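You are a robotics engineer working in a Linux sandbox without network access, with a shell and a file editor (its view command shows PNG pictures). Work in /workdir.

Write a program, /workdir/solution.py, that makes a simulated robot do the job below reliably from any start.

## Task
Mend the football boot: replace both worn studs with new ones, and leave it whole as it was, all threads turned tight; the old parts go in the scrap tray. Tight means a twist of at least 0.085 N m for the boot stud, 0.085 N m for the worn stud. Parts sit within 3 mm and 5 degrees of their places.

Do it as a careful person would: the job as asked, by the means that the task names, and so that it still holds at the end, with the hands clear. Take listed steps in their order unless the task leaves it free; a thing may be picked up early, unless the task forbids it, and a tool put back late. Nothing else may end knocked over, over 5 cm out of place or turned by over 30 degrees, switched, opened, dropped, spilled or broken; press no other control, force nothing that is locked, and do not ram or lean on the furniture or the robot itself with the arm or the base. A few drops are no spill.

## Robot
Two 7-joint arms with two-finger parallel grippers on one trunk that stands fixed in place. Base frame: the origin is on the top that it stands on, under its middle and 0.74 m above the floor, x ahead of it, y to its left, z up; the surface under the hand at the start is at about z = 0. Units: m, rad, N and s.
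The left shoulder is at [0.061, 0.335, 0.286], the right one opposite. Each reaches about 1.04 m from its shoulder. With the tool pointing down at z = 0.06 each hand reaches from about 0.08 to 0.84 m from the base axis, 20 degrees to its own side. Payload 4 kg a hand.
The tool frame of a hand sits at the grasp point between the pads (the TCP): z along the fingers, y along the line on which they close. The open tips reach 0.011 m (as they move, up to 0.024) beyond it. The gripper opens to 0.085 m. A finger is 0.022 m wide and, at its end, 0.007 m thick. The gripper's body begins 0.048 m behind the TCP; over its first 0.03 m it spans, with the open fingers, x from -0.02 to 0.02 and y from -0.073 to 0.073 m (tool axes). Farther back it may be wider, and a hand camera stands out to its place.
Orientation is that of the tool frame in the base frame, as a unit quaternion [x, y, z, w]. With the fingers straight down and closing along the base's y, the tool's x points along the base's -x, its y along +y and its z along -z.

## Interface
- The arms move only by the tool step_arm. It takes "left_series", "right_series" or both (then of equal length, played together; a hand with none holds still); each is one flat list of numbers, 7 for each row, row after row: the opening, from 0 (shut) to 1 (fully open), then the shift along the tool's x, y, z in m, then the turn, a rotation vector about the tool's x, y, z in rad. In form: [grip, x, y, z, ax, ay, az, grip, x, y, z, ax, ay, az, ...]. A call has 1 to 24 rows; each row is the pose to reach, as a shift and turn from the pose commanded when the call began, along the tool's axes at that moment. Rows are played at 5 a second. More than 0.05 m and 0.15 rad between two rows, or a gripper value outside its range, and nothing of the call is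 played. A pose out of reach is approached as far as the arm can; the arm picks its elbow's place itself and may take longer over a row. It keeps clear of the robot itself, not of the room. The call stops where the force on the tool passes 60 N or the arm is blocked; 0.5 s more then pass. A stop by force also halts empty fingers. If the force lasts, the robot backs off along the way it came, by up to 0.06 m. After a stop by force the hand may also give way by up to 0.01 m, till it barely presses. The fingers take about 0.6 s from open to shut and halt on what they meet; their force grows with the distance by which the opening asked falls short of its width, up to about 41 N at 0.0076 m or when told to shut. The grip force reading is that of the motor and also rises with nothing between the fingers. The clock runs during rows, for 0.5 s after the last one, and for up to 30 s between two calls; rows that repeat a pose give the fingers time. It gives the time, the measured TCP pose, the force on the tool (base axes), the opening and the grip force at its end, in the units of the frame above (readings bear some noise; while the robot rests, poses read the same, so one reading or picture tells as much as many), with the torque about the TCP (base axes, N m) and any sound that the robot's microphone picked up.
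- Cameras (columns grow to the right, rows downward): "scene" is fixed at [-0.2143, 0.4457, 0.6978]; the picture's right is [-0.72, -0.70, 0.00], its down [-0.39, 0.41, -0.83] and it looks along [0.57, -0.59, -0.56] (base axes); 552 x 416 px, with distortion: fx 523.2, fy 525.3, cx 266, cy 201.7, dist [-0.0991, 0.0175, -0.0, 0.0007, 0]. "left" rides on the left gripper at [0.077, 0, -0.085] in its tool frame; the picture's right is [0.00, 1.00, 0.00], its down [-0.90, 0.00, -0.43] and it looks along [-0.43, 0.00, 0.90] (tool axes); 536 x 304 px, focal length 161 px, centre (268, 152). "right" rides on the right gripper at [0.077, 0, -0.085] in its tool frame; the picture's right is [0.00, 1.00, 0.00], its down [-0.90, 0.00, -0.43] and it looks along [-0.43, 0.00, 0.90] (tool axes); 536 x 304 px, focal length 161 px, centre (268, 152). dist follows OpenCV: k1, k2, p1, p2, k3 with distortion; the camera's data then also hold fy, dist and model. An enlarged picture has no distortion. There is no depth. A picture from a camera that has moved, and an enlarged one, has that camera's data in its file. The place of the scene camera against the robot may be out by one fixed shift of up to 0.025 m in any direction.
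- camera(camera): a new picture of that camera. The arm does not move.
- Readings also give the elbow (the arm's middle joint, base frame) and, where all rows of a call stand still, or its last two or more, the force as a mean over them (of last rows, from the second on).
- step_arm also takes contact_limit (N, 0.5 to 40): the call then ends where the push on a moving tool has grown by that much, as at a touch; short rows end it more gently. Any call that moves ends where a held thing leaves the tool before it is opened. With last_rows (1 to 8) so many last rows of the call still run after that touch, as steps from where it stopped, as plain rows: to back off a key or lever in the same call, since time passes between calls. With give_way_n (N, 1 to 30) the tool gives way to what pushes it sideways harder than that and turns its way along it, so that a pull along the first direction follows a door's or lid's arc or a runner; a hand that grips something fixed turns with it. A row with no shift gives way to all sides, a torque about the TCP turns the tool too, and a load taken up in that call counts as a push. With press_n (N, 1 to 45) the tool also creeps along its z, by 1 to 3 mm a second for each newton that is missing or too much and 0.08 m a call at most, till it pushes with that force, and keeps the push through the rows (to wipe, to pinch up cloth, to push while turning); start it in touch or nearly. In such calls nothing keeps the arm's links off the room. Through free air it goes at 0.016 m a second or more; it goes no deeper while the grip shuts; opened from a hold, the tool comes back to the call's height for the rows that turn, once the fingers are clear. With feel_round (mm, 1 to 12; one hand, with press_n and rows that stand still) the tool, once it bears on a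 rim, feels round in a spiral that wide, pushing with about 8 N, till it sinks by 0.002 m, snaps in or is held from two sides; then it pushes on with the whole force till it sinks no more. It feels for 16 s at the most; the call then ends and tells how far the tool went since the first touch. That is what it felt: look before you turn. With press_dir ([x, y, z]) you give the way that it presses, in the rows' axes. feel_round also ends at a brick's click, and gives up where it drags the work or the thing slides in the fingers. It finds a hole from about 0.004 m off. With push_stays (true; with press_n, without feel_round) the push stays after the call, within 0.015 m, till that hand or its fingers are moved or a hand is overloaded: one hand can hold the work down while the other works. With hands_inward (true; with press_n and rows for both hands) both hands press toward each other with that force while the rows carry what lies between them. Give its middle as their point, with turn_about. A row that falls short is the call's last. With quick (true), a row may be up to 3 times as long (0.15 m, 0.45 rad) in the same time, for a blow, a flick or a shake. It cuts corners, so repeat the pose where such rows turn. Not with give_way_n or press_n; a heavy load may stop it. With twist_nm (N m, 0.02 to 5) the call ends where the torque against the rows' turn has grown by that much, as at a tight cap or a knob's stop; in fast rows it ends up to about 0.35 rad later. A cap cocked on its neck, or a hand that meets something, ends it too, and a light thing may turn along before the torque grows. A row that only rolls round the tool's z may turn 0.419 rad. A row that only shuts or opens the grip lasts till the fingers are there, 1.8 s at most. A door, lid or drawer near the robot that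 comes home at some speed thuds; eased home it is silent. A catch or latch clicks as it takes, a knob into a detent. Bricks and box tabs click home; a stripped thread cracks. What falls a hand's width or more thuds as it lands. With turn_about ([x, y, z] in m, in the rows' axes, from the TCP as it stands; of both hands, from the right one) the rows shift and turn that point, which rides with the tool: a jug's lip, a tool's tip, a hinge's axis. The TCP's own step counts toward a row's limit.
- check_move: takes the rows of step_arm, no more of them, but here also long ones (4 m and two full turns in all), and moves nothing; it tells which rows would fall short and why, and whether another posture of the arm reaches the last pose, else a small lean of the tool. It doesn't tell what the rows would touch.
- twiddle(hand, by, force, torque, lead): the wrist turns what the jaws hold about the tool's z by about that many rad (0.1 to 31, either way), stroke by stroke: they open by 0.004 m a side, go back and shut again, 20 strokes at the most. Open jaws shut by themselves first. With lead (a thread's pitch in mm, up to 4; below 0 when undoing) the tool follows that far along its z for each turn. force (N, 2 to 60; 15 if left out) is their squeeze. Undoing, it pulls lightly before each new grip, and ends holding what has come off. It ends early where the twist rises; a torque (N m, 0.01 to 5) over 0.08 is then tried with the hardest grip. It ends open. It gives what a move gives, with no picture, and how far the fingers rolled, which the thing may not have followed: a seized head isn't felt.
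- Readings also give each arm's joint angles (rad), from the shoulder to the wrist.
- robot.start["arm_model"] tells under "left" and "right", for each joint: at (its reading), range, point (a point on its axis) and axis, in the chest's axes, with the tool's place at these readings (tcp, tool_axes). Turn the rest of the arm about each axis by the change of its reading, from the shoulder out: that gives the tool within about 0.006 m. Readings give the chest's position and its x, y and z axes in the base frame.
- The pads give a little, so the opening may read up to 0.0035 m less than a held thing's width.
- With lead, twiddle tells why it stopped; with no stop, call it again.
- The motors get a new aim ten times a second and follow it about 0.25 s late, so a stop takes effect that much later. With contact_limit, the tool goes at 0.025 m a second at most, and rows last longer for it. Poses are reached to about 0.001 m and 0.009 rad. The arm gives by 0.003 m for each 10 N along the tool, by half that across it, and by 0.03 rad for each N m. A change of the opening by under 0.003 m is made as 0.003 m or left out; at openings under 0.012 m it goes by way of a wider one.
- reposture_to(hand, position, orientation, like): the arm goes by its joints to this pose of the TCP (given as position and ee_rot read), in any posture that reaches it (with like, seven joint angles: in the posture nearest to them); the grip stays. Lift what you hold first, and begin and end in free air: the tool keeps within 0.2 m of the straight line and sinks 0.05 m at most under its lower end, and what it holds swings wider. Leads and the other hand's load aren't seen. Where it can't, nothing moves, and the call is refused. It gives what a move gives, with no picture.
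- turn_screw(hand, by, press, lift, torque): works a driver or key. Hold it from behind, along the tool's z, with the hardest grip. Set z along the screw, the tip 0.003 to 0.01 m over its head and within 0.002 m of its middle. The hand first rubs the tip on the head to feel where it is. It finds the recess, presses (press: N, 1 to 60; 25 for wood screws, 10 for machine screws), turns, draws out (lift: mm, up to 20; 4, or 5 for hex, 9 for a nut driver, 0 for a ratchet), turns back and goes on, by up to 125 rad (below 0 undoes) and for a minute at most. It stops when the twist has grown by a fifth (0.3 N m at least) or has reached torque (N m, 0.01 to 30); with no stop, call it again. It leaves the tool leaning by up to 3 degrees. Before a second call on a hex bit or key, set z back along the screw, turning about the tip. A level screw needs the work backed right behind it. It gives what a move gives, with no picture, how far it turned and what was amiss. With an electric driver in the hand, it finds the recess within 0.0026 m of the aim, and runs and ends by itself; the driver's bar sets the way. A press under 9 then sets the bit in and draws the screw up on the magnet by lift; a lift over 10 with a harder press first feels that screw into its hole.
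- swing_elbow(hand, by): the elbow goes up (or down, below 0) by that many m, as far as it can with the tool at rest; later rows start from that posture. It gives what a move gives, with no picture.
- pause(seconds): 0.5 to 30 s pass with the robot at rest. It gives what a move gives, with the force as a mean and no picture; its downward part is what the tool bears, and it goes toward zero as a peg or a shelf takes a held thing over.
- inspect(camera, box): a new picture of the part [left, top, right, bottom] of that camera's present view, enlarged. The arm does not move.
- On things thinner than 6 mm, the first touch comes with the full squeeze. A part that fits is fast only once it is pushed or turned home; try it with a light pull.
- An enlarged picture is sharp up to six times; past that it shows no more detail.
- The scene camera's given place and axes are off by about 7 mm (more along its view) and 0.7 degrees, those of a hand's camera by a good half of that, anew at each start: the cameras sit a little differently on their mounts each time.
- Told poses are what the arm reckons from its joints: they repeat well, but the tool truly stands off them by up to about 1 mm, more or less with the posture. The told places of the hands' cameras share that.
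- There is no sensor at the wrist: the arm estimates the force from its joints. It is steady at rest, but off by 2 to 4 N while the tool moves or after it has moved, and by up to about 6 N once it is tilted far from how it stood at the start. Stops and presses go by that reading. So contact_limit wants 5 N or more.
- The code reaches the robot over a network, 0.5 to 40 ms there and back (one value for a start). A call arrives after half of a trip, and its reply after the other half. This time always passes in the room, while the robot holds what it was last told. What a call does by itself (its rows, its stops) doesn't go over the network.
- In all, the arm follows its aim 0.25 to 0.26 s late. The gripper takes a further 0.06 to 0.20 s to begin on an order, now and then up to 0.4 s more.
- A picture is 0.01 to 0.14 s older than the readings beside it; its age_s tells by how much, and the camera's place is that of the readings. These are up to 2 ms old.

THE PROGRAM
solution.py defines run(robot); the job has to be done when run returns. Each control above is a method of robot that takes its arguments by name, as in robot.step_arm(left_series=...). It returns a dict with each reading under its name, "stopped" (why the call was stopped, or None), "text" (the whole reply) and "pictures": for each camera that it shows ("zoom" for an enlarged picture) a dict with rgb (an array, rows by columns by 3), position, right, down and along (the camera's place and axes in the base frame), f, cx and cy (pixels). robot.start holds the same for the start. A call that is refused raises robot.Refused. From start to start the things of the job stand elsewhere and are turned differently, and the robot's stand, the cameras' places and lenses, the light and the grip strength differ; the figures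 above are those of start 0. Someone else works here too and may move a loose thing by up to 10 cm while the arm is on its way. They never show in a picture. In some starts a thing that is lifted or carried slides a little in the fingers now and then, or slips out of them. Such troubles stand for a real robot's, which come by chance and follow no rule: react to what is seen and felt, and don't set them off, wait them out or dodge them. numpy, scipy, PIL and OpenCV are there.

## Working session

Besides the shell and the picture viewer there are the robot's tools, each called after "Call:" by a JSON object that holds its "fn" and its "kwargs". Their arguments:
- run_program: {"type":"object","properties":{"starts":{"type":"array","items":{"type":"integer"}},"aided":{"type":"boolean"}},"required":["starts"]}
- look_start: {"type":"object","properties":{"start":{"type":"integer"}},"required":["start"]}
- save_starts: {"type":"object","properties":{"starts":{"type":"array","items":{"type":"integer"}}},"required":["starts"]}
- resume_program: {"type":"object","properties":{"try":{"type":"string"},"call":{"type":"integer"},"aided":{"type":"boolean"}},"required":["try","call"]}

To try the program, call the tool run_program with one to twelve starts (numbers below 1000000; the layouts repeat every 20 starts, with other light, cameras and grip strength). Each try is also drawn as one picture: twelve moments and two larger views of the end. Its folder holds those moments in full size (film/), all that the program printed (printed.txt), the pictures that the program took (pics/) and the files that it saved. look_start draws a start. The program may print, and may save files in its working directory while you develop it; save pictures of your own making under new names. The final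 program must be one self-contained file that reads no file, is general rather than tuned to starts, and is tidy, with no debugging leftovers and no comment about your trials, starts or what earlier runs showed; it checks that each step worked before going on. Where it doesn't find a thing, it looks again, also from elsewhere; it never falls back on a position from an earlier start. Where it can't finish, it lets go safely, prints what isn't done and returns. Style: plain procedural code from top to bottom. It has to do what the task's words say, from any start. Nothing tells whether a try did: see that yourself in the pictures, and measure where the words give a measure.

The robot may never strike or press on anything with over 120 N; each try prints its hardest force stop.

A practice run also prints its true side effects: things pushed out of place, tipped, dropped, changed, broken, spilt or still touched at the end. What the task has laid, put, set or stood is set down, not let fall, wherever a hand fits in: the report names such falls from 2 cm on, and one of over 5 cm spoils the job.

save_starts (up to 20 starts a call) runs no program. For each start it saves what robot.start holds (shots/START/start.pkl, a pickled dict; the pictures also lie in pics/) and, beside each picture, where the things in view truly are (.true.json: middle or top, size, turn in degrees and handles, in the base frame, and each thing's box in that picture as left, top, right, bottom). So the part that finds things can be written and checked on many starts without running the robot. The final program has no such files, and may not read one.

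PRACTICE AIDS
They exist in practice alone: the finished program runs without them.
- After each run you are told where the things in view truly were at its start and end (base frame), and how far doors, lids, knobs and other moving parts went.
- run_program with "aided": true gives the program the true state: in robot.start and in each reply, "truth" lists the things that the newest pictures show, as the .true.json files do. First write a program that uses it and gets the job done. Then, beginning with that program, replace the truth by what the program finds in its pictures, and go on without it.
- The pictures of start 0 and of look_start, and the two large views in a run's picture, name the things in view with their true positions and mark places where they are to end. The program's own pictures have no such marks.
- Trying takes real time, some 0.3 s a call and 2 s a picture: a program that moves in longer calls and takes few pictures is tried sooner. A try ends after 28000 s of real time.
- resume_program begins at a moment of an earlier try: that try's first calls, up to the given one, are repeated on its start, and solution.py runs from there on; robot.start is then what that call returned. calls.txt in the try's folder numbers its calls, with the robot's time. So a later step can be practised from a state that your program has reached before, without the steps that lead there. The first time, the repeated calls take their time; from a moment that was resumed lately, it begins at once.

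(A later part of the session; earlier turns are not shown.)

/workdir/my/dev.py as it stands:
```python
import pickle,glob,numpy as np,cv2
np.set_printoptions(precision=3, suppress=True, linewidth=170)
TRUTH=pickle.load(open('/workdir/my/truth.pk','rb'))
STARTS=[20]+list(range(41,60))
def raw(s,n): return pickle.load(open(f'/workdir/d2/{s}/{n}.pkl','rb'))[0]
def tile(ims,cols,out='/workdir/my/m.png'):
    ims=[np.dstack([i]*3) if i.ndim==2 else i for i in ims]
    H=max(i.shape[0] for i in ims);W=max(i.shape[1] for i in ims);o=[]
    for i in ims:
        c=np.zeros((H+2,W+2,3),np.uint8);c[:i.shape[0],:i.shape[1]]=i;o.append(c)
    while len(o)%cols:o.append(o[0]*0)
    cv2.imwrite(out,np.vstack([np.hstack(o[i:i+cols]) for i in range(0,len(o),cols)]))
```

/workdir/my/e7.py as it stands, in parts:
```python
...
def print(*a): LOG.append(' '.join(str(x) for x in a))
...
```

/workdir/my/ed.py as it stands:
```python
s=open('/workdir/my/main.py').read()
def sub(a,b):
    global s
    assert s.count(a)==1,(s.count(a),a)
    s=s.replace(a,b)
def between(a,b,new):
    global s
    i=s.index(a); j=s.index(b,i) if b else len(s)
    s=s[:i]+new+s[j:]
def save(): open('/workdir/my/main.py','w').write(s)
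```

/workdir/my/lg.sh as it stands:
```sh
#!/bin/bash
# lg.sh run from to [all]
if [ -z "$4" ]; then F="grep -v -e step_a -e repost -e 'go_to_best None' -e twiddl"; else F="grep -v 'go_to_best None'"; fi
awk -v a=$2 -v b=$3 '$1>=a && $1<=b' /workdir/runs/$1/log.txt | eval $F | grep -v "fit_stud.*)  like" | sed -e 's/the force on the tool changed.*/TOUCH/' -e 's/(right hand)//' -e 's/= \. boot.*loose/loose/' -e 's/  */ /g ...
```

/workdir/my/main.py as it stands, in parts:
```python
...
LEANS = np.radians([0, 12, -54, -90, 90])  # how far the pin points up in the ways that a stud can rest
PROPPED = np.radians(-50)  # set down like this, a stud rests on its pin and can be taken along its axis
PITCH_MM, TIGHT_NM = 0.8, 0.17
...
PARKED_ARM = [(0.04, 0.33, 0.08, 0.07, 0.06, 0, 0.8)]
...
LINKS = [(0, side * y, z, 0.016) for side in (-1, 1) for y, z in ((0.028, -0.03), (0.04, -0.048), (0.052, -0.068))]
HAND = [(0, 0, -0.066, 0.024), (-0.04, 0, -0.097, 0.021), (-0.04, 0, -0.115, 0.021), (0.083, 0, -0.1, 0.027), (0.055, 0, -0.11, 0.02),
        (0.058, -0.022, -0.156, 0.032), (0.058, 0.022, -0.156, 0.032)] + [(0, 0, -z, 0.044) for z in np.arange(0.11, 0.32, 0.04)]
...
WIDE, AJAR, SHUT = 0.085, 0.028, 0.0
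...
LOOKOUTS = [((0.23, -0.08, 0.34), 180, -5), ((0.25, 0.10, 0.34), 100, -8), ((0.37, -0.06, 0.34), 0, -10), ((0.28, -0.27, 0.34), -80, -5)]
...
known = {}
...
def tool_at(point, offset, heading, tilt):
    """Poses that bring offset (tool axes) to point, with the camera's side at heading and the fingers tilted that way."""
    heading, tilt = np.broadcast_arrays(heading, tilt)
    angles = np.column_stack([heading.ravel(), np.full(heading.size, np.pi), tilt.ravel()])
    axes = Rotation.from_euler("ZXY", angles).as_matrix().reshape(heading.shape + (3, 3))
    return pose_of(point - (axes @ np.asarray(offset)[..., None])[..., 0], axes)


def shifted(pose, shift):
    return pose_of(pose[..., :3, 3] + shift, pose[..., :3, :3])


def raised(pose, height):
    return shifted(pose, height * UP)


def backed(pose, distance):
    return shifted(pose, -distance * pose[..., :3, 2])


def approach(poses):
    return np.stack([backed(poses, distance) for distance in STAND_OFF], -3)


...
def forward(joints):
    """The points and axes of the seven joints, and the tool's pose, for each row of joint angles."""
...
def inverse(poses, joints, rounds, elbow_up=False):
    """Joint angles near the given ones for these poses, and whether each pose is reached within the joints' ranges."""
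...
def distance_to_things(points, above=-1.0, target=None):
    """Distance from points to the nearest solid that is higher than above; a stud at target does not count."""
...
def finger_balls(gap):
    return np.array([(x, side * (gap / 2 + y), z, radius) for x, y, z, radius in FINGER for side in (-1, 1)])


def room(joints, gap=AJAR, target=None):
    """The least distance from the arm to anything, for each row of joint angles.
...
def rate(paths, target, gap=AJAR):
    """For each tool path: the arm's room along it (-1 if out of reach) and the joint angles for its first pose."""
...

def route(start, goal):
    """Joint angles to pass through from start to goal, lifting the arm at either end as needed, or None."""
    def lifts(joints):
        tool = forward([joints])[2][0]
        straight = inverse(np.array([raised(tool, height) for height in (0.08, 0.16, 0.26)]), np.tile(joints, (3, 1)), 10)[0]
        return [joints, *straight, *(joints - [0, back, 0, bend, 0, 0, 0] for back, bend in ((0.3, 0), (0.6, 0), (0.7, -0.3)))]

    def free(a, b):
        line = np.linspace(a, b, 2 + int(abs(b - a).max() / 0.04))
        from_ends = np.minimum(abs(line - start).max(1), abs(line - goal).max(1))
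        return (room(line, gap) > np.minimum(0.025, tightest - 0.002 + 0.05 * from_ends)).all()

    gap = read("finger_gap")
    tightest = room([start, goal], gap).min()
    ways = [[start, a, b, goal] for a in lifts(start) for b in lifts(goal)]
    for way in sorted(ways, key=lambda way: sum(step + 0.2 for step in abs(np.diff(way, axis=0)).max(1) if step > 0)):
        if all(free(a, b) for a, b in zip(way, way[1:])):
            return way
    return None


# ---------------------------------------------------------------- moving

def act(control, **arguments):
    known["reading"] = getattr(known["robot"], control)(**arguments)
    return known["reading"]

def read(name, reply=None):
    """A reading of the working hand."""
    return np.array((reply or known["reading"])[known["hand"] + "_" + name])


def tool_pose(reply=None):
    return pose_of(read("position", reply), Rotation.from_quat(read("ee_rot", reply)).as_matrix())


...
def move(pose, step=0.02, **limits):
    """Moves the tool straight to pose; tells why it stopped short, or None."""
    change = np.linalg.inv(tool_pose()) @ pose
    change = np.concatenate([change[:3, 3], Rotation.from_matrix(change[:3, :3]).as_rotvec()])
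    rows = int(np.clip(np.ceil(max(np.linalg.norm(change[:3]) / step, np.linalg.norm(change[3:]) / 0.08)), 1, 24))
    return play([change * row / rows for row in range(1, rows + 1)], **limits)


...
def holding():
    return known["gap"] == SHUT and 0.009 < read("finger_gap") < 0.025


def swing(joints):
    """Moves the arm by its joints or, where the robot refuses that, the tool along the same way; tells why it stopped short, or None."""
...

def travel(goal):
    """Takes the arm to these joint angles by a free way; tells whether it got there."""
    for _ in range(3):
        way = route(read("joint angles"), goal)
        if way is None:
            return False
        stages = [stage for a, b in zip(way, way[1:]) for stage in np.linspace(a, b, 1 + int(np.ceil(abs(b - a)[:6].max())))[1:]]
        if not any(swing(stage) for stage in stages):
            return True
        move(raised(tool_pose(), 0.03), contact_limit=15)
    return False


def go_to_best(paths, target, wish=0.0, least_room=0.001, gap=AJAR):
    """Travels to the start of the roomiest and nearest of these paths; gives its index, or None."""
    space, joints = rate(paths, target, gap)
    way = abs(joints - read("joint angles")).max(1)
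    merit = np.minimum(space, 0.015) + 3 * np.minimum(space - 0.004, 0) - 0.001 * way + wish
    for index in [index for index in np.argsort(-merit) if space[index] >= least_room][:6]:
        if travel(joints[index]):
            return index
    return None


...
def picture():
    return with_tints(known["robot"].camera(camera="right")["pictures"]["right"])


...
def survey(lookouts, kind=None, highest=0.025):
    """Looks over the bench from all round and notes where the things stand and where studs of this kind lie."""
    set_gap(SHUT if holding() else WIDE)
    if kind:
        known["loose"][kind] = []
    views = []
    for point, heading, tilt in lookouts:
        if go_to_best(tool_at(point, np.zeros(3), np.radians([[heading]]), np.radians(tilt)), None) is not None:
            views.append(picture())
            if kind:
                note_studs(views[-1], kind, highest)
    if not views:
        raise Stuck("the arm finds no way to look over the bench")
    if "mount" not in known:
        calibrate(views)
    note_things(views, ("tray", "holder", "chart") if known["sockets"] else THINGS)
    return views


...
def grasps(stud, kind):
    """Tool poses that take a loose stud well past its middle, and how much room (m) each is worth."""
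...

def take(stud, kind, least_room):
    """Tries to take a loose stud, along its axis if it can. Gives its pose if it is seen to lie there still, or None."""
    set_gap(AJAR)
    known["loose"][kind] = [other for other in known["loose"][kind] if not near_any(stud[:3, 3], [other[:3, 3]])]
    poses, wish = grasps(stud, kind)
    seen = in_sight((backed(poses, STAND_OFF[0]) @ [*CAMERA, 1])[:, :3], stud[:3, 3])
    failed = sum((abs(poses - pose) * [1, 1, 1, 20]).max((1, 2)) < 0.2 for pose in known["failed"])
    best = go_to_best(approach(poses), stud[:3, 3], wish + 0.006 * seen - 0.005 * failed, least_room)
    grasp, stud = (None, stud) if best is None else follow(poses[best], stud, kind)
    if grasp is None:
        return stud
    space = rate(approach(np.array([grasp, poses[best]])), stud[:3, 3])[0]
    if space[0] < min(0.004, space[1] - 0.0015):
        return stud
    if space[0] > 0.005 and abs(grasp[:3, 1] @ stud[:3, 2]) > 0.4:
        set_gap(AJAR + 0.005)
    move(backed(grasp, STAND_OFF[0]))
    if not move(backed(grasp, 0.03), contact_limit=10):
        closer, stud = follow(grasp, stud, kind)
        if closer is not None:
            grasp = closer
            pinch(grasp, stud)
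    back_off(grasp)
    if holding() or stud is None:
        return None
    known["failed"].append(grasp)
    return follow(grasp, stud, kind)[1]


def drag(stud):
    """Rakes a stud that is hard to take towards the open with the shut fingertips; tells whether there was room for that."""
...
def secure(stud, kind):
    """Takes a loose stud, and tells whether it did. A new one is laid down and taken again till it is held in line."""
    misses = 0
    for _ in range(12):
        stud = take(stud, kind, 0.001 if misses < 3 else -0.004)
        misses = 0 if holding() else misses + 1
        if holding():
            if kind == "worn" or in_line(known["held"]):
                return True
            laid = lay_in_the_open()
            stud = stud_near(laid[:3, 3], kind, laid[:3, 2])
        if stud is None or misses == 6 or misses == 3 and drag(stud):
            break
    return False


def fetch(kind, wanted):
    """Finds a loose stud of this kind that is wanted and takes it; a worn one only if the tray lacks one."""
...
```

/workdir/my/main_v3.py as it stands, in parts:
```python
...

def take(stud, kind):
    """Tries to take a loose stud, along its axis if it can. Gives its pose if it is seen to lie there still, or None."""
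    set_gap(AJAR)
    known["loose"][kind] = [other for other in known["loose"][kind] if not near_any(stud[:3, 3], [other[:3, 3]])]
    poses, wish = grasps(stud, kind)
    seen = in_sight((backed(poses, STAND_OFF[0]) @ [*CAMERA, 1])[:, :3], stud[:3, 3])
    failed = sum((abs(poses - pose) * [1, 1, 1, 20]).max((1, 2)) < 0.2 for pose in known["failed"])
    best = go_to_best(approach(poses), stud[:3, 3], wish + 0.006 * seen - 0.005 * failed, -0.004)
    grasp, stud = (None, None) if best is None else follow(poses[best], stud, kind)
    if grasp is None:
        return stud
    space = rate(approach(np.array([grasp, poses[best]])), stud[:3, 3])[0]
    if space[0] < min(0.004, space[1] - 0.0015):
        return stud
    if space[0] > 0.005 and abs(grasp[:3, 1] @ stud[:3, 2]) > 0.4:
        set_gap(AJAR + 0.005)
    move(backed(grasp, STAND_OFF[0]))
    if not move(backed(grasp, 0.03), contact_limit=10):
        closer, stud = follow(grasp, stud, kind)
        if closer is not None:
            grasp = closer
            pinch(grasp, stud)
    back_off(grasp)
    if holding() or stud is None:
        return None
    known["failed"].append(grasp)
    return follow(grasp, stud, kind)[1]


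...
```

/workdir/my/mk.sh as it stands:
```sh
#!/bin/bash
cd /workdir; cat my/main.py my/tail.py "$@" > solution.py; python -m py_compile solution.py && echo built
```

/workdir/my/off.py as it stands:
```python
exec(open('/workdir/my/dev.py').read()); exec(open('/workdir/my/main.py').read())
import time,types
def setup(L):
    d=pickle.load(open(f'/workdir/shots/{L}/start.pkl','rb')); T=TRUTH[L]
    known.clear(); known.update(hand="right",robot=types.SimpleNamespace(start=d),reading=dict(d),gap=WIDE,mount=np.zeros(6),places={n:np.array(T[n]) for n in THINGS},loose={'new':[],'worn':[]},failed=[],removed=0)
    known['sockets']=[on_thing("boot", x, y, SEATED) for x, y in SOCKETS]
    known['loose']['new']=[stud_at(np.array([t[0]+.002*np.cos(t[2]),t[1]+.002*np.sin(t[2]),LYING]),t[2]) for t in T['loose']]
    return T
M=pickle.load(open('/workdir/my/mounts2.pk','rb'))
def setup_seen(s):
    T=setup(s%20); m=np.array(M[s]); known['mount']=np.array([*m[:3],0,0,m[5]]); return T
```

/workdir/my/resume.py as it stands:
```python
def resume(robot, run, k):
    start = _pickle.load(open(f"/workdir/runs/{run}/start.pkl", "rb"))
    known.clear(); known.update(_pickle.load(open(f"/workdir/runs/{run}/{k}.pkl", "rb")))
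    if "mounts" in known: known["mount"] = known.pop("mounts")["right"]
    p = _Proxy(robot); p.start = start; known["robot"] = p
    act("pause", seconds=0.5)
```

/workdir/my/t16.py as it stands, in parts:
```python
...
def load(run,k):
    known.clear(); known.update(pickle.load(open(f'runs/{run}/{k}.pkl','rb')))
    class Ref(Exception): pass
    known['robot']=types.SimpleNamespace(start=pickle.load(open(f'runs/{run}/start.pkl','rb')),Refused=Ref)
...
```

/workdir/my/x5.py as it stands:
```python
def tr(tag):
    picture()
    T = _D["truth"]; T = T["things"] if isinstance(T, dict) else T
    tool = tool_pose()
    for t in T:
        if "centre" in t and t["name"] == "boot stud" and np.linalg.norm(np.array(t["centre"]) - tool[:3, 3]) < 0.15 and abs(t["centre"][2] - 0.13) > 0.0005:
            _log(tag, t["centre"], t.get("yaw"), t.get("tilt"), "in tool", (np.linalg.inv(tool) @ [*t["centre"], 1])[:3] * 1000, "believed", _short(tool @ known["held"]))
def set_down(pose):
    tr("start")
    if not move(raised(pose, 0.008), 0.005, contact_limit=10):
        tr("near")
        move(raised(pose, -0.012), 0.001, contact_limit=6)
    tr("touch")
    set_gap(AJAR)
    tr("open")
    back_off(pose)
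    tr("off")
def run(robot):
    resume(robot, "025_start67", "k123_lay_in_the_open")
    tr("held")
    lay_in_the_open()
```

```bash
cd /workdir/my && W=200 ./lg.sh 026_start67 0 100 all
```

```text
 1 608 - pause 363.5 -249.9 103.3 g18.5 F [2.6, 1.1, -1.7] 
 2 608 held [0.364, -0.246, 0.085] -15.0 91 in tool [ 8.7401 0.4635 16.5453] believed P(365.7 -241.0 84.4 h76 l-0)
 2 608 > lay_in_the_open
 3 613 - repost 364.0 -250.9 183.6 g18.5 F [2.3, 0.2, -2.5] 
 4 615 - repost 287.5 -246.9 128.0 g18.5 F [1.8, -0.1, -0.4] 
 5 618 - repost 337.1 -217.5 125.9 g18.5 F [0.3, -0.8, 1.1] 
 5 618 < go_to_best [0.1400 -0.4200 0.0080] . = 3080 of 6196 room 41 tool P(345.7 -232.6 27.2 h120 l80) q [ 0.6 0.3 0. 2.3 0.3 0.6 -1.8]
 6 618 start [0.343, -0.228, 0.111] 30.0 41 in tool [ 9.1916 0.1921 16.8092] believed P(341.5 -225.0 106.8 h120 l-50)
 7 622 - step_a 345.0 -232.1 34.7 g18.5 F [-0.4, -0.4, 0.6] 
 8 622 near [0.351, -0.243, 0.02] 29.0 41 in tool [ 9.7625 0.2083 16.5997] believed P(349.2 -239.5 15.5 h120 l-50)
 9 625 - step_a 345.6 -232.0 25.9 g18.5 F [-0.2, -0.2, 1.2] stopped in row 12 : TOUCH
 10 625 touch [0.351, -0.242, 0.011] 30.0 41 in tool [ 8.5025 0.346 16.696 ] believed P(350.0 -239.5 6.8 h120 l-50)
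 11 626 - step_a 345.6 -232.1 25.9 g27.7 F [-0.3, -0.3, 0.9] 
 12 626 open [0.357, -0.252, 0.008] 30.0 102 in tool [19.3508 0.1245 21.7235] believed P(350.0 -239.6 6.8 h120 l-50)
 13 627 - step_a 345.1 -232.8 34.2 g27.7 F [1.5, -1.6, 0.9] 
 14 631 - step_a 336.4 -217.2 124.9 g27.7 F [0.9, -1.7, -0.1] 
 15 631 off [0.357, -0.252, 0.008] 30.0 102 in tool [ 18.9348 -0.1605 122.2393] believed P(340.8 -224.7 105.8 h120 l-50)
 15 631 < lay_in_the_open = P(350.0 -240.0 8.0 h120 l-50) 
```

```bash
cd /workdir && sed -i 's/^PROPPED = np.radians(-50)/PROPPED = np.radians(-54)/' my/main.py && my/mk.sh my/resume.py my/x5.py
```

```text
built
```

Call:
{"fn": "resume_program", "kwargs": {"try": "025_start67", "call": 123, "aided": true}}

```text
start 67: the program ran to its end; ended at 632 s after 15 calls; force stops 0; side effects: none; picture: runs/027_start67/film.png
truly, at the start (base frame, m): boot stud middle [0.308, -0.208, 0.008], turned -50.0 degrees; boot stud middle [0.221, 0.004, 0.13], turned 180.0 degrees; boot stud middle [0.174, -0.128, 0.13], turned 180.0 degrees; boot stud middle [0.098, -0.078, 0.008], turned -13.0 degrees; boot stud middle [0.173, -0.181, 0.13], turned 180.0 degrees; boot stud middle [0.231, -0.181, 0.13], turned 180.0 degrees; worn stud middle [0.183, 0.004, 0.127], turned 180.0 degrees; worn stud middle [0.235, -0.128, 0.127], turned 180.0 degrees; scrap tin top [0.175, 0.145, 0.004], turned -90.0 degrees; stud chart middle [0.548, -0.082, 0.133], turned -87.0 degrees; dubbin can middle [0.59, -0.58, 0.039], turned -90.0 degrees
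truly, at the end (base frame, m): boot stud middle [0.357, -0.252, 0.008], turned 29.0 degrees; boot stud middle [0.221, 0.004, 0.13], turned 180.0 degrees; boot stud middle [0.174, -0.128, 0.13], turned 180.0 degrees; boot stud middle [0.098, -0.078, 0.008], turned -13.0 degrees; boot stud middle [0.173, -0.181, 0.13], turned 180.0 degrees; boot stud middle [0.231, -0.181, 0.13], turned 180.0 degrees; worn stud middle [0.164, 0.121, 0.013], turned 150.0 degrees; worn stud middle [0.165, 0.169, 0.013], turned -177.0 degrees; scrap tin top [0.175, 0.145, 0.004], turned -90.0 degrees; stud holder middle [0.185, -0.315, 0.011], turned -90.0 degrees; stud chart middle [0.548, -0.082, 0.133], turned -87.0 degrees; scrap tray middle [0.175, 0.145, 0.014], turned -90.0 degrees
```

```bash
cd /workdir/my && W=200 ./lg.sh 027_start67 0 100 all | grep -e touch -e open -e TOUCH
```

```text
 2 608 > lay_in_the_open
 9 626 - step_a 345.1 -231.5 26.2 g18.5 F [-0.3, -0.1, 1.8] stopped in row 12 : TOUCH
 10 626 touch [0.351, -0.243, 0.013] 30.0 37 in tool [ 9.2874 0.6047 15.9587] believed P(350.0 -240.1 7.7 h120 l-54)
 12 627 open [0.357, -0.252, 0.008] 29.0 102 in tool [18.5559 -0.1016 23.3482] believed P(350.0 -240.1 7.6 h120 l-54)
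 15 632 < lay_in_the_open = P(350.0 -240.0 8.0 h120 l-54) 
```

```bash
cd /workdir && sed -i 's/^PROPPED = np.radians(-54)/PROPPED = np.radians(-50)/' my/main.py && cat > my/x5.py <<'E'
def run(robot):
    resume(robot, "025_start71", "k168_renew")
    fetch("new", lambda stud: True)
E
my/mk.sh my/resume.py my/x5.py
```

```text
built
```

Call:
{"fn": "resume_program", "kwargs": {"try": "025_start71", "call": 168, "aided": true}}

```text
start 71: the program crashed; ended at 895 s after 25 calls; force stops 0; side effects: none; picture: runs/028_start71/film.png
truly, at the start (base frame, m): boot stud middle [0.245, -0.109, 0.008], turned 132.0 degrees; boot stud middle [0.322, 0.104, 0.13], turned 180.0 degrees; boot stud middle [0.274, -0.028, 0.13], turned 180.0 degrees; boot stud middle [0.238, 0.058, 0.008], turned -1.0 degrees; boot stud middle [0.273, -0.081, 0.13], turned 180.0 degrees; boot stud middle [0.331, -0.081, 0.13], turned 180.0 degrees; worn stud middle [0.283, 0.104, 0.127], turned 180.0 degrees; worn stud middle [0.335, -0.028, 0.127], turned 180.0 degrees; scrap tin top [0.275, 0.245, 0.004], turned -90.0 degrees; stud chart middle [0.588, 0.058, 0.133], turned -93.0 degrees; stud holder middle [0.32, -0.093, 0.011], turned -95.0 degrees; scrap tray middle [0.275, 0.245, 0.014], turned -90.0 degrees
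truly, at the end (base frame, m): boot stud middle [0.252, -0.068, 0.008], turned 100.0 degrees; boot stud middle [0.322, 0.104, 0.13], turned 180.0 degrees; boot stud middle [0.274, -0.028, 0.13], turned 180.0 degrees; boot stud middle [0.283, 0.104, 0.13], turned 171.0 degrees; boot stud middle [0.273, -0.081, 0.13], turned 180.0 degrees; boot stud middle [0.331, -0.081, 0.13], turned 180.0 degrees; worn stud middle [0.263, 0.218, 0.013], turned -150.0 degrees; worn stud middle [0.263, 0.266, 0.013], turned -179.0 degrees; scrap tin top [0.275, 0.245, 0.004], turned -90.0 degrees; stud holder middle [0.322, -0.092, 0.011], turned -96.0 degrees; scrap tray middle [0.275, 0.245, 0.014], turned -90.0 degrees; stud chart middle [0.588, 0.058, 0.133], turned -93.0 degrees
Traceback (most recent call last):
  File "solution.py", line 999, in run
    fetch("new", lambda stud: True)
    ~~~~~^^^^^^^^^^^^^^^^^^^^^^^^^^
  File "solution.py", line 971, in g
    r = f(*a, **k)
  File "solution.py", line 752, in fetch
    survey(lookouts, kind, highest)
    ~~~~~~^^^^^^^^^^^^^^^^^^^^^^^^^
  File "solution.py", line 971, in g
    r = f(*a, **k)
  File "solution.py", line 555, in survey
    raise Stuck("the arm finds no way to look over the bench")
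<run_path>.Stuck: the arm finds no way to look over the bench
```

```bash
cd /workdir/my && cat > sl.sh <<'E'
#!/bin/bash
W=${W:-150} /workdir/my/lg.sh $1 $2 $3 $4 | grep -v -e "> survey" -e "> pinch" -e "take = None" -e "> lay" -e "> fetch" -e "renew = " -e "> tighten" -e "> grip_on" -e "grip_on = True" | sed -e 's/< go_to_best.*= [0-9]* of [0-9]*/G/' -e 's/< fit_stud \(new\|worn\) \[[^]]*\] = /F/' -e 's/ like.*//'
E
chmod +x sl.sh; ./sl.sh 028_start71 0 200 | head -60
```

```text
 1 824 - pause 282.2 104.1 198.4 g28.1 F [-0.6, -0.6, 0.0] 
 5 839 F(P(242.2 -112.1 8.0 h-140 l-0),0.504) TRUE boot [0.245, -0.109, 0.008] y132.0 t90
 15 856 < survey loose P(242.2 -112.1 8.0 h-140 l-0) P(261.2 217.2 12.0 h-60 l-90) P(261.6 265.2 12.0 h-30 l-90)
 15 856 > take P(242.2 -112.1 8.0 h-140 l-0) new 0.001
 16 860 < go_to_best [0.2422 -0.1121 0.0080] . = None 
 16 860 < take = P(242.2 -112.1 8.0 h-140 l-0) 
 16 860 > take P(242.2 -112.1 8.0 h-140 l-0) new 0.001
 16 860 < go_to_best [0.2422 -0.1121 0.0080] . = None 
 16 860 < take = P(242.2 -112.1 8.0 h-140 l-0) 
 16 860 > take P(242.2 -112.1 8.0 h-140 l-0) new 0.001
 16 860 < go_to_best [0.2422 -0.1121 0.0080] . = None 
 16 860 < take = P(242.2 -112.1 8.0 h-140 l-0) 
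 16 860 > drag P(242.2 -112.1 8.0 h-140 l-0)
 19 875 G room -0 tool P(233.4 -81.3 38.4 h-30 l65) q [1.5 0.3 0. 2.3 0.6 0.8 0.7]
 24 893 < drag = True 
```

```bash
cd /workdir/my; W=200 ./lg.sh 028_start71 16 30 all | tail -16; sed -n '/^def drag/,/^def back_off/p' main.py
```

```text
 16 860 > take P(242.2 -112.1 8.0 h-140 l-0) new 0.001
 16 860 < go_to_best [0.2422 -0.1121 0.0080] . = None 
 16 860 < take = P(242.2 -112.1 8.0 h-140 l-0) 
 16 860 > drag P(242.2 -112.1 8.0 h-140 l-0)
 17 865 - step_a 280.2 -269.8 340.2 g0.0 F [-0.3, 1.2, -0.1] 
 18 871 - repost 273.6 -195.0 230.0 g0.0 F [-0.3, -0.2, -0.2] 
 19 875 - repost 196.7 -105.2 136.7 g0.0 F [0.2, -0.7, -1.2] 
 19 875 < go_to_best [0.2422 -0.1121 0.0080] . = 152 of 3024 room -0 tool P(233.4 -81.3 38.4 h-30 l65) q [1.5 0.3 0. 2.3 0.6 0.8 0.7]
 20 879 - step_a 233.4 -126.9 48.5 g0.0 F [-0.2, -1.2, 0.7] 
 21 883 - step_a 233.1 -125.6 34.8 g0.0 F [0.1, -1.3, 0.9] 
 22 888 - step_a 233.4 -82.4 26.2 g0.0 F [-1.7, -3.6, 6.6] 
 23 889 - step_a 231.1 -80.0 36.3 g0.0 F [-0.1, -0.4, -1.4] 
 24 893 - step_a 196.6 -61.3 122.3 g0.0 F [0.4, -0.4, -0.6] 
 24 893 < drag = True 
 24 893 > survey . new 0.025
 25 895 - step_a 197.1 -61.3 121.6 g85.1 F [0.5, -0.4, -0.7] 
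def drag(stud):
    """Rakes a stud that is hard to take towards the open with the shut fingertips; tells whether there was room for that."""
    set_gap(SHUT)
    middle, bearings = stud[:3, 3], np.radians(np.arange(0, 360, 15))
    bearing, askew, side, tilt = combinations(bearings, np.radians(np.arange(-180, 180, 20)), (1, -1), np.radians([5, 15, 25, 35, 50, 65]))
    way = 0.045 * np.column_stack([np.cos(bearing), np.sin(bearing), 0 * bearing])
    behind = 0.007 + 0.009 * (way @ stud[:3, 2] / 0.045) ** 2 + np.hypot(0.011 * np.cos(askew) * np.cos(tilt), 0.008 * np.sin(askew))
    tips = middle + np.outer(0.012 + 0.011 * np.sin(tilt), UP) - behind[:, None] * way / 0.045
    starts = tool_at(tips, FINGERTIP, bearing + askew + (side > 0) * np.pi, side * tilt)
    paths = np.concatenate([approach(starts), shifted(starts, way - 0.008 * UP)[:, None]], 1)
    openness = np.clip(rate(paths[:, -1:], middle, SHUT)[0], 0, 0.02).reshape(len(bearings), -1).mean(1)
    wish = 2 * np.repeat(openness, len(way) // len(bearings)) - 0.008 * abs(askew) * (0.3 + tilt) - 0.01 * abs(tilt - 0.4)
    free = np.flatnonzero(distance_to_things(middle + np.linspace(0.2 * way, 1.1 * way, 6), middle[2] - 0.007, middle).min(0) > 0.011)
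    best = go_to_best(paths[free], middle, wish[free], -0.001, SHUT) if len(free) else None
    if best is not None:
        start, way = starts[free[best]], way[free[best]]
        if not move(raised(start, 0.002), 0.005, contact_limit=8):
            move(raised(start, -0.012), 0.001, contact_limit=6)
            down, along = np.array([-UP, way]) @ start[:3, :3]
            play([(*along * max(0, row - 3) / 20, 0, 0, 0) for row in range(24)], press_n=5, press_dir=down.tolist())
        back_off(raised(tool_pose(), 0.005))
    return best is not None


def back_off(pose):
```

View /workdir/runs/028_start71/film.png

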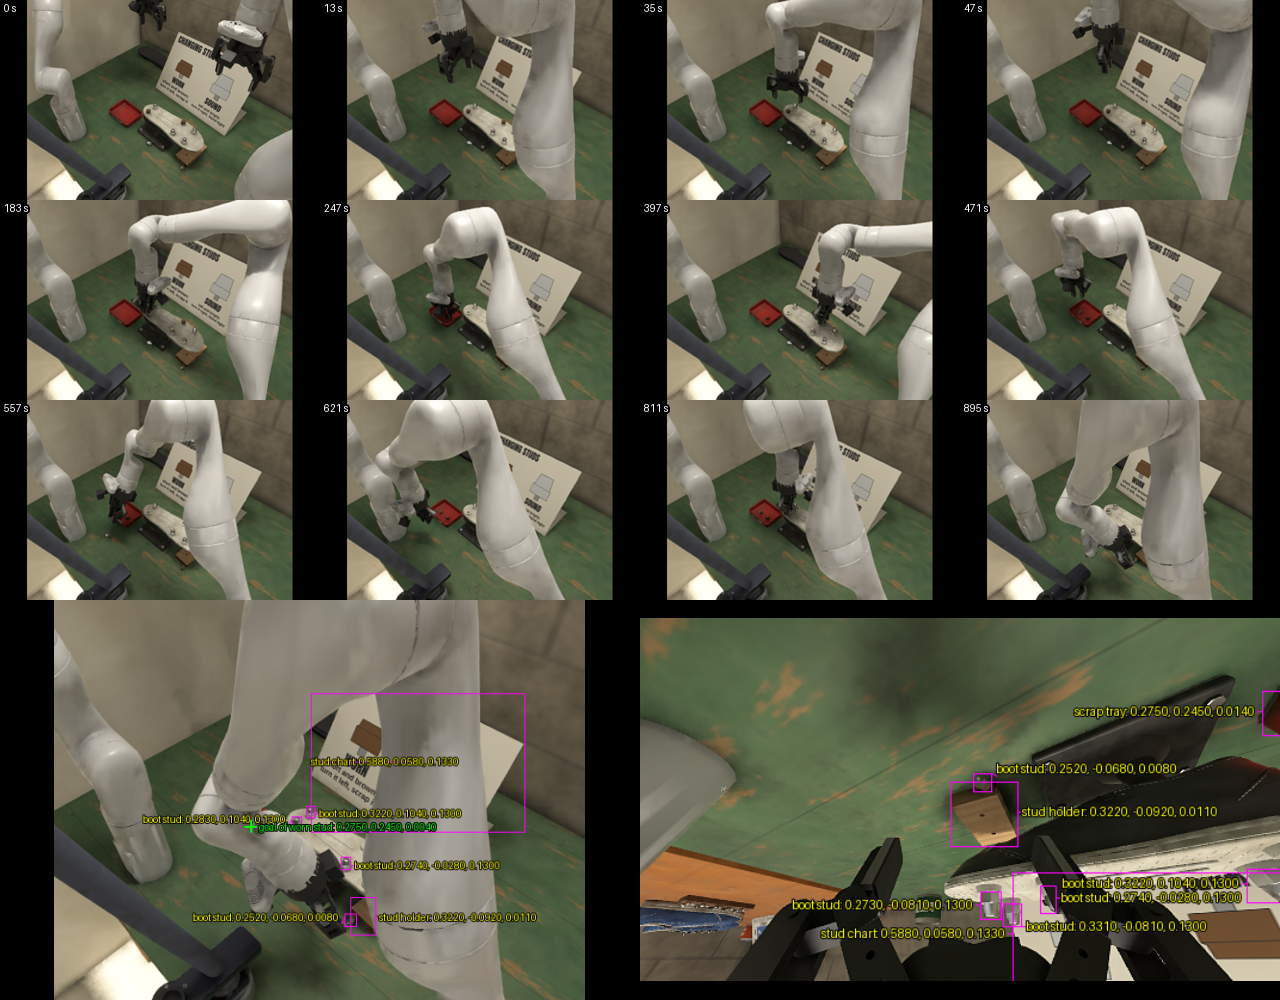

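```bash
cd /workdir && cat > my/t27.py <<'E'
exec(open('my/off.py').read())
def hand_room(tool,target,gap=AJAR,parts=False):
    o=[]
    for balls, above in ((finger_balls(gap), target[2] - 0.007), (np.array(LINKS + HAND), -1)):
        middles = balls[:, :3] @ tool[:, :3, :3].transpose(0, 2, 1) + tool[:, None, :3, 3]
        o.append((distance_to_things(middles, above, target) - balls[:, 3]).min(1))
    return np.array(o)
for L,k in ((11,0),(7,1),(3,0),(12,0),(12,1),(4,1)):
    T=setup(L); stud=known['loose']['new'].pop(k)
    poses,wish=grasps(stud,'new')
    hr=hand_room(poses,stud[:3,3]); h=hr.min(0)
    known['hand']='right'; sr,J=rate(approach(poses),stud[:3,3])
    P=PARKED_ARM[0]; PARKED_ARM[0]=(P[0],-P[1])+P[2:]
    known['hand']='left'; sl,_=rate(approach(poses),stud[:3,3]); known['hand']='right'; PARKED_ARM[0]=P
    print('L',L,np.round(stud[:3,3]*1e3),'hand-only best %.1f right %.1f left %.1f'%(h.max()*1e3,sr.max()*1e3,sl.max()*1e3))
    for name,sc in (('hand',h+.3*wish),('right',sr+.3*wish),('left',sl+.3*wish)):
        b=sc.argmax(); hd=np.linalg.inv(poses[b])@stud
        print('   ',name,'f%.1f h%.1f r%.1f l%.1f wish%.1f dir %.0f tilt %.0f acr %.0f'%(*hr[:,b]*1e3,sr[b]*1e3,sl[b]*1e3,wish[b]*1e3,np.degrees(np.arctan2(-poses[b,1,2],-poses[b,0,2])),np.degrees(np.arcsin(poses[b,2,0])),np.degrees(np.arcsin(min(1,abs(hd[1,2]))))),J[b].round(2))
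E
python my/t27.py
```

```text
L 11 [ 244. -110.    8.] hand-only best 5.4 right -0.6 left -3.7
    hand f1.5 h12.6 r-1000.0 l-1000.0 wish-5.2 dir -168 tilt -30 acr 30 [1.68 0.28 0.   2.5  1.33 0.54 0.39]
    right f-3.5 h5.1 r-3.5 l-1000.0 wish-7.7 dir 162 tilt -30 acr 60 [1.61 0.41 0.   2.34 0.76 0.75 0.55]
    left f-0.1 h-3.8 r-1000.0 l-3.8 wish1.4 dir -138 tilt -15 acr 0 [0.96 0.08 0.   2.5  0.29 0.21 2.63]
L 7 [ 98. -76.   8.] hand-only best 19.2 right 1.4 left 2.3
    hand f24.0 h18.1 r-1000.0 l-1000.0 wish-3.0 dir -123 tilt 35 acr 20 [2.61 0.42 0.   2.5  1.82 0.63 2.78]
    right f27.0 h1.6 r1.4 l1.4 wish-2.1 dir 57 tilt 5 acr 20 [ 1.37  0.25  0.    2.28 -0.05  0.69  2.81]
    left f36.5 h2.3 r-1000.0 l2.3 wish-1.7 dir -13 tilt 5 acr 90 [ 1.3   0.2   0.    2.37 -0.16  0.58  1.75]
L 3 [206.  -6.   8.] hand-only best 24.6 right 23.6 left 21.4
    hand f23.0 h24.1 r16.1 l-1000.0 wish10.1 dir 144 tilt 25 acr 0 [ 1.57  0.57  0.    1.87  0.42  1.01 -2.48]
    right f23.8 h22.2 r22.2 l-1000.0 wish-0.6 dir 134 tilt -15 acr 10 [1.41 0.5  0.   1.91 0.27 0.91 0.75]
    left f27.7 h18.9 r18.9 l18.9 wish6.4 dir 144 tilt -5 acr 0 [1.26 0.4  0.   2.04 0.12 0.74 1.16]
L 12 [ 314. -169.    8.] hand-only best 2.6 right 2.6 left 2.3
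    hand f-0.0 h3.1 r-1000.0 l-0.0 wish0.6 dir -116 tilt -15 acr 10 [ 0.31  0.17  0.    2.48 -0.56  0.36 -1.82]
    right f2.1 h8.1 r2.1 l-1000.0 wish-7.5 dir -76 tilt 25 acr 50 [-0.03  0.37  0.    2.29 -0.67  0.72  2.4 ]
    left f-0.0 h3.1 r-1000.0 l-0.0 wish0.6 dir -116 tilt -15 acr 10 [ 0.31  0.17  0.    2.48 -0.56  0.36 -1.82]
L 12 [ 280. -160.    8.] hand-only best 4.8 right 4.8 left 4.8
    hand f4.8 h5.5 r4.8 l4.8 wish-4.7 dir -67 tilt -20 acr 30 [ 0.14  0.3   0.    2.34 -0.56  0.67 -0.84]
    right f4.8 h5.5 r4.8 l4.8 wish-4.7 dir -67 tilt -20 acr 30 [ 0.14  0.3   0.    2.34 -0.56  0.67 -0.84]
    left f4.8 h5.5 r4.8 l4.8 wish-4.7 dir -67 tilt -20 acr 30 [ 0.14  0.3   0.    2.34 -0.56  0.67 -0.84]
L 4 [ 220. -208.    8.] hand-only best 34.6 right 5.4 left 7.1
    hand f34.2 h31.0 r-1000.0 l-52.0 wish-7.2 dir 156 tilt 45 acr 70 [ 1.99  0.62  0.    2.44  0.68  0.85 -2.9 ]
    right f26.8 h15.6 r5.2 l-1000.0 wish-4.0 dir 136 tilt -35 acr 90 [1.62 0.47 0.   2.34 0.54 0.88 0.29]
    left f27.6 h5.5 r-1000.0 l5.5 wish-1.9 dir -114 tilt -10 acr 20 [ 0.36 -0.03  0.    2.5  -0.33  0.39 -2.06]
```

```bash
cd /workdir/my && ./sl.sh 022_start31 35 59 all | grep -v repost | tail -22; ./sl.sh 021_start31 35 80 | head -24
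```

```text
 45 71 < survey loose P(237.5 55.2 8.0 h80 l-54) P(244.9 -111.8 8.0 h-54 l-54)
 45 71 > work_with right
 45 71 < work_with = None 
 45 71 > take P(244.9 -111.8 8.0 h-54 l-54) new
 46 82 - step_a 280.2 -270.2 340.3 g27.7 F [-0.2, 0.1, 1.1] 
 49 91 G room -4 tool P(237.4 -105.8 27.0 h146 l55) q [ 1.6 0.5 0. 2.1 0.6 0.9 -2.7]
 50 91 F(P(243.5 -112.3 8.0 h-138 l-0),0.524) TRUE boot [0.245, -0.109, 0.008] y132.0 t90
 50 91 < take = P(243.5 -112.3 8.0 h-138 l-0) 
 50 91 > take P(243.5 -112.3 8.0 h-138 l-0) new
 51 96 G room -1 tool P(240.3 -109.1 27.0 h162 l75) q [ 1.2 0.3 -0. 2.4 0.5 0.6 -2. ]
 52 96 F(P(243.4 -112.4 8.0 h-138 l-0),0.622) TRUE boot [0.245, -0.109, 0.008] y132.0 t90
 53 98 - step_a 215.4 -101.1 123.5 g27.7 F [-1.3, -1.5, -1.5] 
 54 101 - step_a 232.5 -107.4 56.4 g27.7 F [-1.0, 1.0, -0.1] 
 55 103 - step_a 239.6 -109.0 32.7 g27.7 F [-1.9, -0.1, -0.2] 
 56 105 - step_a 240.5 -108.3 26.6 g27.7 F [-1.7, 0.4, -0.4] 
 57 107 - step_a 240.5 -108.5 26.7 g22.8 F [-1.7, 0.5, -0.3] 
 57 107 < pinch = None held P(-0.9 0.0 19.0 h-90 l-0)
 58 108 - step_a 239.5 -109.6 33.8 g22.8 F [-0.6, 0.1, -2.0] 
 59 112 - step_a 215.0 -101.5 123.6 g22.8 F [-1.9, 0.1, -2.4] 
 38 73 G room -4 tool P(242.6 -113.0 27.3 h150 l60) q [ 1.6 0.5 0. 2.2 0.6 0.8 -2.6]
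 39 73 F(P(242.4 -110.9 8.0 h-136 l-0),0.527) TRUE boot [0.245, -0.109, 0.008] y132.0 t90
 40 76 G room 4 tool P(234.1 -110.3 27.3 h164 l70) q [ 1.4 0.3 -0. 2.4 0.6 0.6 -2.2]
 41 76 F(P(241.9 -111.0 8.0 h-138 l-0),0.516) TRUE boot [0.245, -0.109, 0.008] y132.0 t90
 49 93 < take = False 
 49 93 > take P(343.2 120.5 24.0 h-46 l-54) new
 53 104 G room 5 tool P(351.2 122.0 43.4 h-156 l65) q [ 0.9 1.1 -0. 0.6 -0.2 1.8 -0.5]
 54 104 < take = False 
 54 104 > take P(241.6 58.6 8.0 h108 l12) new
 57 116 G room -4 tool P(237.3 59.3 27.3 h18 l70) q [ 1.4 0.4 -0. 2.1 0.6 0.5 1.5]
 58 116 F(P(241.9 59.5 8.0 h108 l12),0.581) TRUE boot [0.238, 0.058, 0.008] y-1.0 t102
 61 121 F(P(241.8 59.7 8.0 h108 l12),0.492) TRUE boot [0.238, 0.058, 0.008] y-1.0 t102
 65 130 < take = False 
 70 136 F(P(234.6 -129.4 8.0 h-36 l12),0.589) TRUE boot [0.23, -0.124, 0.008] y-148.0 t102
 73 136 F(P(239.5 58.5 8.0 h110 l12),0.557) TRUE boot [0.238, 0.059, 0.008] y0.0 t102
```

```bash
cd /workdir && python - <<'E'
exec(open('my/ed.py').read())
between('def route(start, goal):','# ---------------------------------------------------------------- moving','''def route(start, goal):
    """Joint angles to pass through from start to goal, lifting the arm at either end as needed, or None."""
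    def free(a, b):
        line = np.linspace(a, b, 2 + int(abs(b - a).max() / 0.04))
        from_ends = np.minimum(abs(line - start).max(1), abs(line - goal).max(1))
        return (room(line, gap) > np.minimum(0.025, tightest - 0.002 + 0.05 * from_ends)).all()

    def lifts(joints, scatter):
        tool = forward([joints])[2][0]
        aims = [lift(tool, distance) for lift in (raised, backed) for distance in (0.08, 0.16, 0.26)]
        aims += [shifted(tool, shift) for shift in np.random.default_rng(0).normal((0, 0, 0.15), 0.08, (scatter, 3))]
        straight = inverse(np.array(aims), np.tile(joints, (len(aims), 1)), 10)[0]
        leaning = [joints - [0, back, 0, bend, 0, 0, 0] for back, bend in ((0.3, 0), (0.6, 0), (0.7, -0.3))]
        return [lift for lift in (joints, *straight, *leaning) if free(joints, lift)]

    gap = read("finger_gap")
    tightest = room([start, goal], gap).min()
    for scatter in (0, 20):
        ways = [[start, a, b, goal] for a, b in itertools.product(lifts(start, scatter), lifts(goal, scatter))]
        for way in sorted(ways, key=lambda way: sum(step + 0.2 for step in abs(np.diff(way, axis=0)).max(1) if step > 0)):
            if free(way[1], way[2]):
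                return way
    return None


''')
between('def travel(goal):','def go_to_best','''def travel(goal):
    """Takes the arm to these joint angles by a free way; tells whether it got there."""
    for _ in range(3):
        way = route(read("joint angles"), goal)
        if way is not None:
            stages = [stage for a, b in zip(way, way[1:]) for stage in np.linspace(a, b, 1 + int(np.ceil(abs(b - a)[:6].max())))[1:]]
            if not any(swing(stage) for stage in stages):
                return True
        elif room([read("joint angles")], read("finger_gap"))[0] > 0.02:
            break
        move(raised(backed(tool_pose(), 0.02), 0.02), contact_limit=15)
    return False


''')
sub('''    set_gap(SHUT if holding() else WIDE)
    if kind:''','''    if kind:''')
sub('''            views.append(picture())
            if kind:''','''            set_gap(SHUT if holding() else WIDE)
            views.append(picture())
            if kind:''')
sub('def take(stud, kind, least_room):','def take(stud, kind):')
sub('- 0.005 * failed, least_room)','- 0.005 * failed, -0.004)')
sub('take(stud, kind, 0.001 if misses < 3 else -0.004)','take(stud, kind)')
between('    openness = np.clip(rate(paths[:, -1:]','    if best is not None:\n        start, way','''    before, after = (np.clip(rate(paths[:, step, None], middle, SHUT)[0], 0, 0.02) for step in (-2, -1))
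    gain = np.repeat(after.reshape(len(bearings), -1).mean(1) - before.mean(), len(way) // len(bearings))
    wish = 2 * gain - 0.008 * abs(askew) * (0.3 + tilt) - 0.01 * abs(tilt - 0.4)
    clear = distance_to_things(middle + np.linspace(0.2 * way, 1.1 * way, 6), middle[2] - 0.007, middle).min(0) > 0.011
    free = np.flatnonzero(clear & (gain > 0.001))
    best = go_to_best(paths[free], middle, wish[free], -0.001, SHUT) if len(free) else None
''')
save()
E
cat > my/t28.py <<'E'
exec(open('my/off.py').read())
R={}
def go_to_best(paths, target, wish=0.0, least_room=0.001, gap=AJAR):
    space, joints = rate(paths, target, gap)
    merit = np.where(space>=least_room,np.minimum(space, 0.015) + 3 * np.minimum(space - 0.004, 0) + wish,-9)
    b=merit.argmax(); R['way']=None if merit[b]<-8 else (np.round((paths[b,-1,:2,3]-paths[b,-2,:2,3])*1e3),'sp%.0f wish%.1f'%(space[b]*1e3,wish[b]*1e3))
    R['J']=joints[b]
def set_gap(g): pass
for L,k in ((11,0),(11,1),(7,1),(3,1),(12,0),(12,1),(4,1),(6,1),(1,1),(16,1)):
    T=setup(L); stud=known['loose']['new'].pop(k); R['way']=None
    drag(stud); print(L,np.round(stud[:2,3]*1e3),R['way'])
setup(11)
tool=tool_at(np.array([.1971,-.0613,.1216]),np.zeros(3),np.radians(np.array([150.,-30])),np.radians(np.array([-25.,25])))
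sp,J=rate(tool[:,None],None,WIDE); print(sp,J.round(2))
for j in J:
  for p,h,t in LOOKOUTS:
    g=rate(tool_at(p, np.zeros(3), np.radians([[h]]), np.radians(t)), None)[1][0]
    t0=time.time(); w=route(j,g); print(w is not None, round(time.time()-t0,2),end='; ')
E
python my/t28.py
```

```text
11 [ 244. -110.] None
11 [238.  60.] None
7 [ 98. -76.] None
3 [ 235. -206.] None
12 [ 314. -169.] None
12 [ 280. -160.] None
4 [ 220. -208.] None
6 [196.  54.] (array([-43.,  12.]), 'sp21 wish0.9')
1 [227. -26.] None
16 [ 225. -138.] None
[0.018 0.018] [[ 1.5   0.42  0.    2.17  0.54  0.83  0.69]
 [ 1.5   0.42  0.    2.17  0.54  0.83 -2.45]]
True 0.1; True 0.09; True 0.09; True 0.1; True 0.11; True 0.09; True 0.1; True 0.1; 
```

```bash
cd /workdir && python - <<'E'
exec(open('my/ed.py').read())
sub('''    before, after = (np.clip(rate(paths[:, step, None], middle, SHUT)[0], 0, 0.02) for step in (-2, -1))
''','''    before, after = (np.clip(rate(ends[:, None], middle, SHUT)[0], 0, 0.02) for ends in (raised(starts, -0.008), paths[:, -1]))
''')
save()
E
cat >> my/t28.py <<'E'
print()
known.update(pickle.load(open('runs/028_start71/k024_survey.pkl','rb'))); known['reading']['right_finger_gap']=WIDE
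j=read('joint angles'); print(j, room([j],WIDE))
for p,h,t in LOOKOUTS:
    g=rate(tool_at(p, np.zeros(3), np.radians([[h]]), np.radians(t)), None)[1][0]
    t0=time.time(); w=route(j,g); print(w is not None, round(time.time()-t0,2),end='; ')
tool=forward([j])[2][0]
for h in (.04,.08,.16,.26):
    q,ok=inverse(np.array([raised(tool,h)]),j[None],10); print(q.round(2),ok,room(q,WIDE))
E
python my/t28.py
```

```text
11 [ 244. -110.] None
11 [238.  60.] (array([-45.,   0.]), 'sp3 wish1.9')
7 [ 98. -76.] None
3 [ 235. -206.] None
12 [ 314. -169.] None
12 [ 280. -160.] None
4 [ 220. -208.] None
6 [196.  54.] (array([-43.,  12.]), 'sp21 wish1.4')
1 [227. -26.] None
16 [ 225. -138.] None
[0.018 0.018] [[ 1.5   0.42  0.    2.17  0.54  0.83  0.69]
 [ 1.5   0.42  0.    2.17  0.54  0.83 -2.45]]
True 0.1; True 0.1; True 0.1; True 0.11; True 0.12; True 0.1; True 0.11; True 0.11; 
[ 1.468  0.417 -0.038  2.175  0.56   0.834  0.672] [0.016]
False 0.5; False 0.51; False 0.49; False 0.52; [[ 1.45  0.33 -0.06  2.12  0.51  0.96  0.76]] [ True] [0.027]
[[ 1.43  0.25 -0.08  2.06  0.47  1.09  0.83]] [ True] [0.036]
[[ 1.38  0.13 -0.13  1.9   0.42  1.33  0.96]] [ True] [0.036]
[[ 1.38  0.06 -0.13  1.65  0.4   1.63  1.09]] [ True] [0.056]
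```

```bash
cd /workdir && cat > my/t29.py <<'E'
exec(open('my/off.py').read())
setup(11)
known.update(pickle.load(open('runs/028_start71/k024_survey.pkl','rb'))); known['reading']['right_finger_gap']=WIDE
j=read('joint angles'); print(known['places'],known['hand'])
for p,h,t in LOOKOUTS:
    sp,g=rate(tool_at(p, np.zeros(3), np.radians([[h]]), np.radians(t)), None); g=g[0]
    tool=forward([j])[2][0]; q=inverse(np.array([raised(tool,.26)]),j[None],10)[0][0]
    print(sp,g.round(2),room([g],WIDE), room(np.linspace(q,g,8),WIDE).round(3), room(np.linspace(j,q,12),WIDE).round(3))
print(room(j+np.linspace(0,1,8)[:,None]*(q-j)*.1,WIDE).round(4))
E
python my/t29.py
```

```text
{'boot': array([0.3, 0. , 0. ]), 'tray': array([0.274, 0.242, 1.571]), 'holder': array([ 0.318, -0.096,  1.518]), 'chart': array([0.586, 0.056, 1.545])} right
[0.133] [ 1.05 -0.05  0.    1.81  0.08  1.34  2.08] [0.133] [0.056 0.069 0.082 0.092 0.1   0.11  0.121 0.133] [0.016 0.014 0.021 0.037 0.04  0.04  0.041 0.041 0.042 0.041 0.046 0.056]
[0.121] [1.2  0.48 0.   1.14 0.07 1.65 0.55] [0.121] [0.056 0.068 0.086 0.105 0.114 0.125 0.121 0.121] [0.016 0.014 0.021 0.037 0.04  0.04  0.041 0.041 0.042 0.041 0.046 0.056]
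[0.156] [ 0.64  0.34  0.    1.35 -0.1   1.59 -0.63] [0.156] [0.056 0.093 0.13  0.163 0.185 0.181 0.178 0.156] [0.016 0.014 0.021 0.037 0.04  0.04  0.041 0.041 0.042 0.041 0.046 0.056]
[0.122] [ 0.14 -0.2   0.    1.93 -0.09  1.41 -1.52] [0.116] [0.056 0.108 0.159 0.186 0.175 0.146 0.124 0.116] [0.016 0.014 0.021 0.037 0.04  0.04  0.041 0.041 0.042 0.041 0.046 0.056]
[0.016 0.015 0.014 0.013 0.013 0.013 0.014 0.016]
```

```bash
cd /workdir && python - <<'E'
exec(open('my/ed.py').read())
sub('''np.minimum(0.025, tightest - 0.002 + 0.05 * from_ends)).all()''','''np.minimum(margin, tightest - 0.002 + 2 * margin * from_ends)).all()''')
sub('''    tightest = room([start, goal], gap).min()
    for scatter in (0, 20):''','''    tightest = min(*room([start, goal], gap), 0.01)
    for margin, scatter in ((0.025, 0), (0.01, 20)):''')
sub('''    def lifts(joints, scatter):''','''    def lifts(joints):''')
sub('''lifts(start, scatter), lifts(goal, scatter)''','''lifts(start), lifts(goal)''')
save()
E
cat > my/t28.py <<'E'
exec(open('my/off.py').read())
R={}
import sys
def go_to_best(paths, target, wish=0.0, least_room=0.001, gap=AJAR):
    L=sys._getframe(1).f_locals
    sp=rate(L['paths'],target,gap)[0]; n=len(L['bearings'])
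    print('  before %.1f'%(L['before'].mean()*1e3),' '.join('%d:%.1f/%s'%(i*15,g*1e3,'%.0f'%(s*1e3) if c else 'x') for i,(g,s,c) in enumerate(zip(L['gain'].reshape(n,-1)[:,0],sp.reshape(n,-1).max(1),L['clear'].reshape(n,-1)[:,0])) if g>0.0003))
def set_gap(g): pass
src=open('my/main.py').read(); i=src.index('def drag'); exec(src[i:src.index('def back_off')].replace('gain > 0.001','gain > -1'))
for L,k in ((11,0),(11,1),(7,1),(3,1),(12,0),(12,1),(4,1),(1,1),(16,1)):
    T=setup(L); stud=known['loose']['new'].pop(k); R['way']=None
    print(L,np.round(stud[:2,3]*1e3)); drag(stud)
E
python my/t28.py
```

```text
11 [ 244. -110.]
  before 0.2 150:0.3/-6 165:0.3/-7
11 [238.  60.]
  before 0.6 120:0.5/8 135:0.8/5 150:0.9/4 165:1.0/3 180:1.1/3 195:1.1/3 210:1.0/4 225:0.8/5 240:0.4/8
7 [ 98. -76.]
  before 0.0 
3 [ 235. -206.]
  before 0.1 
12 [ 314. -169.]
  before 0.4 15:0.7/2 30:1.0/-0 45:1.0/-1 60:0.8/-1 75:0.8/-1 90:0.5/-1
12 [ 280. -160.]
  before 0.1 
4 [ 220. -208.]
  before 0.1 
1 [227. -26.]
  before 0.6 120:0.3/8 135:0.4/6 150:0.4/5 165:0.6/5 180:0.5/3 195:0.4/2 210:0.3/4
16 [ 225. -138.]
  before 0.2 
```

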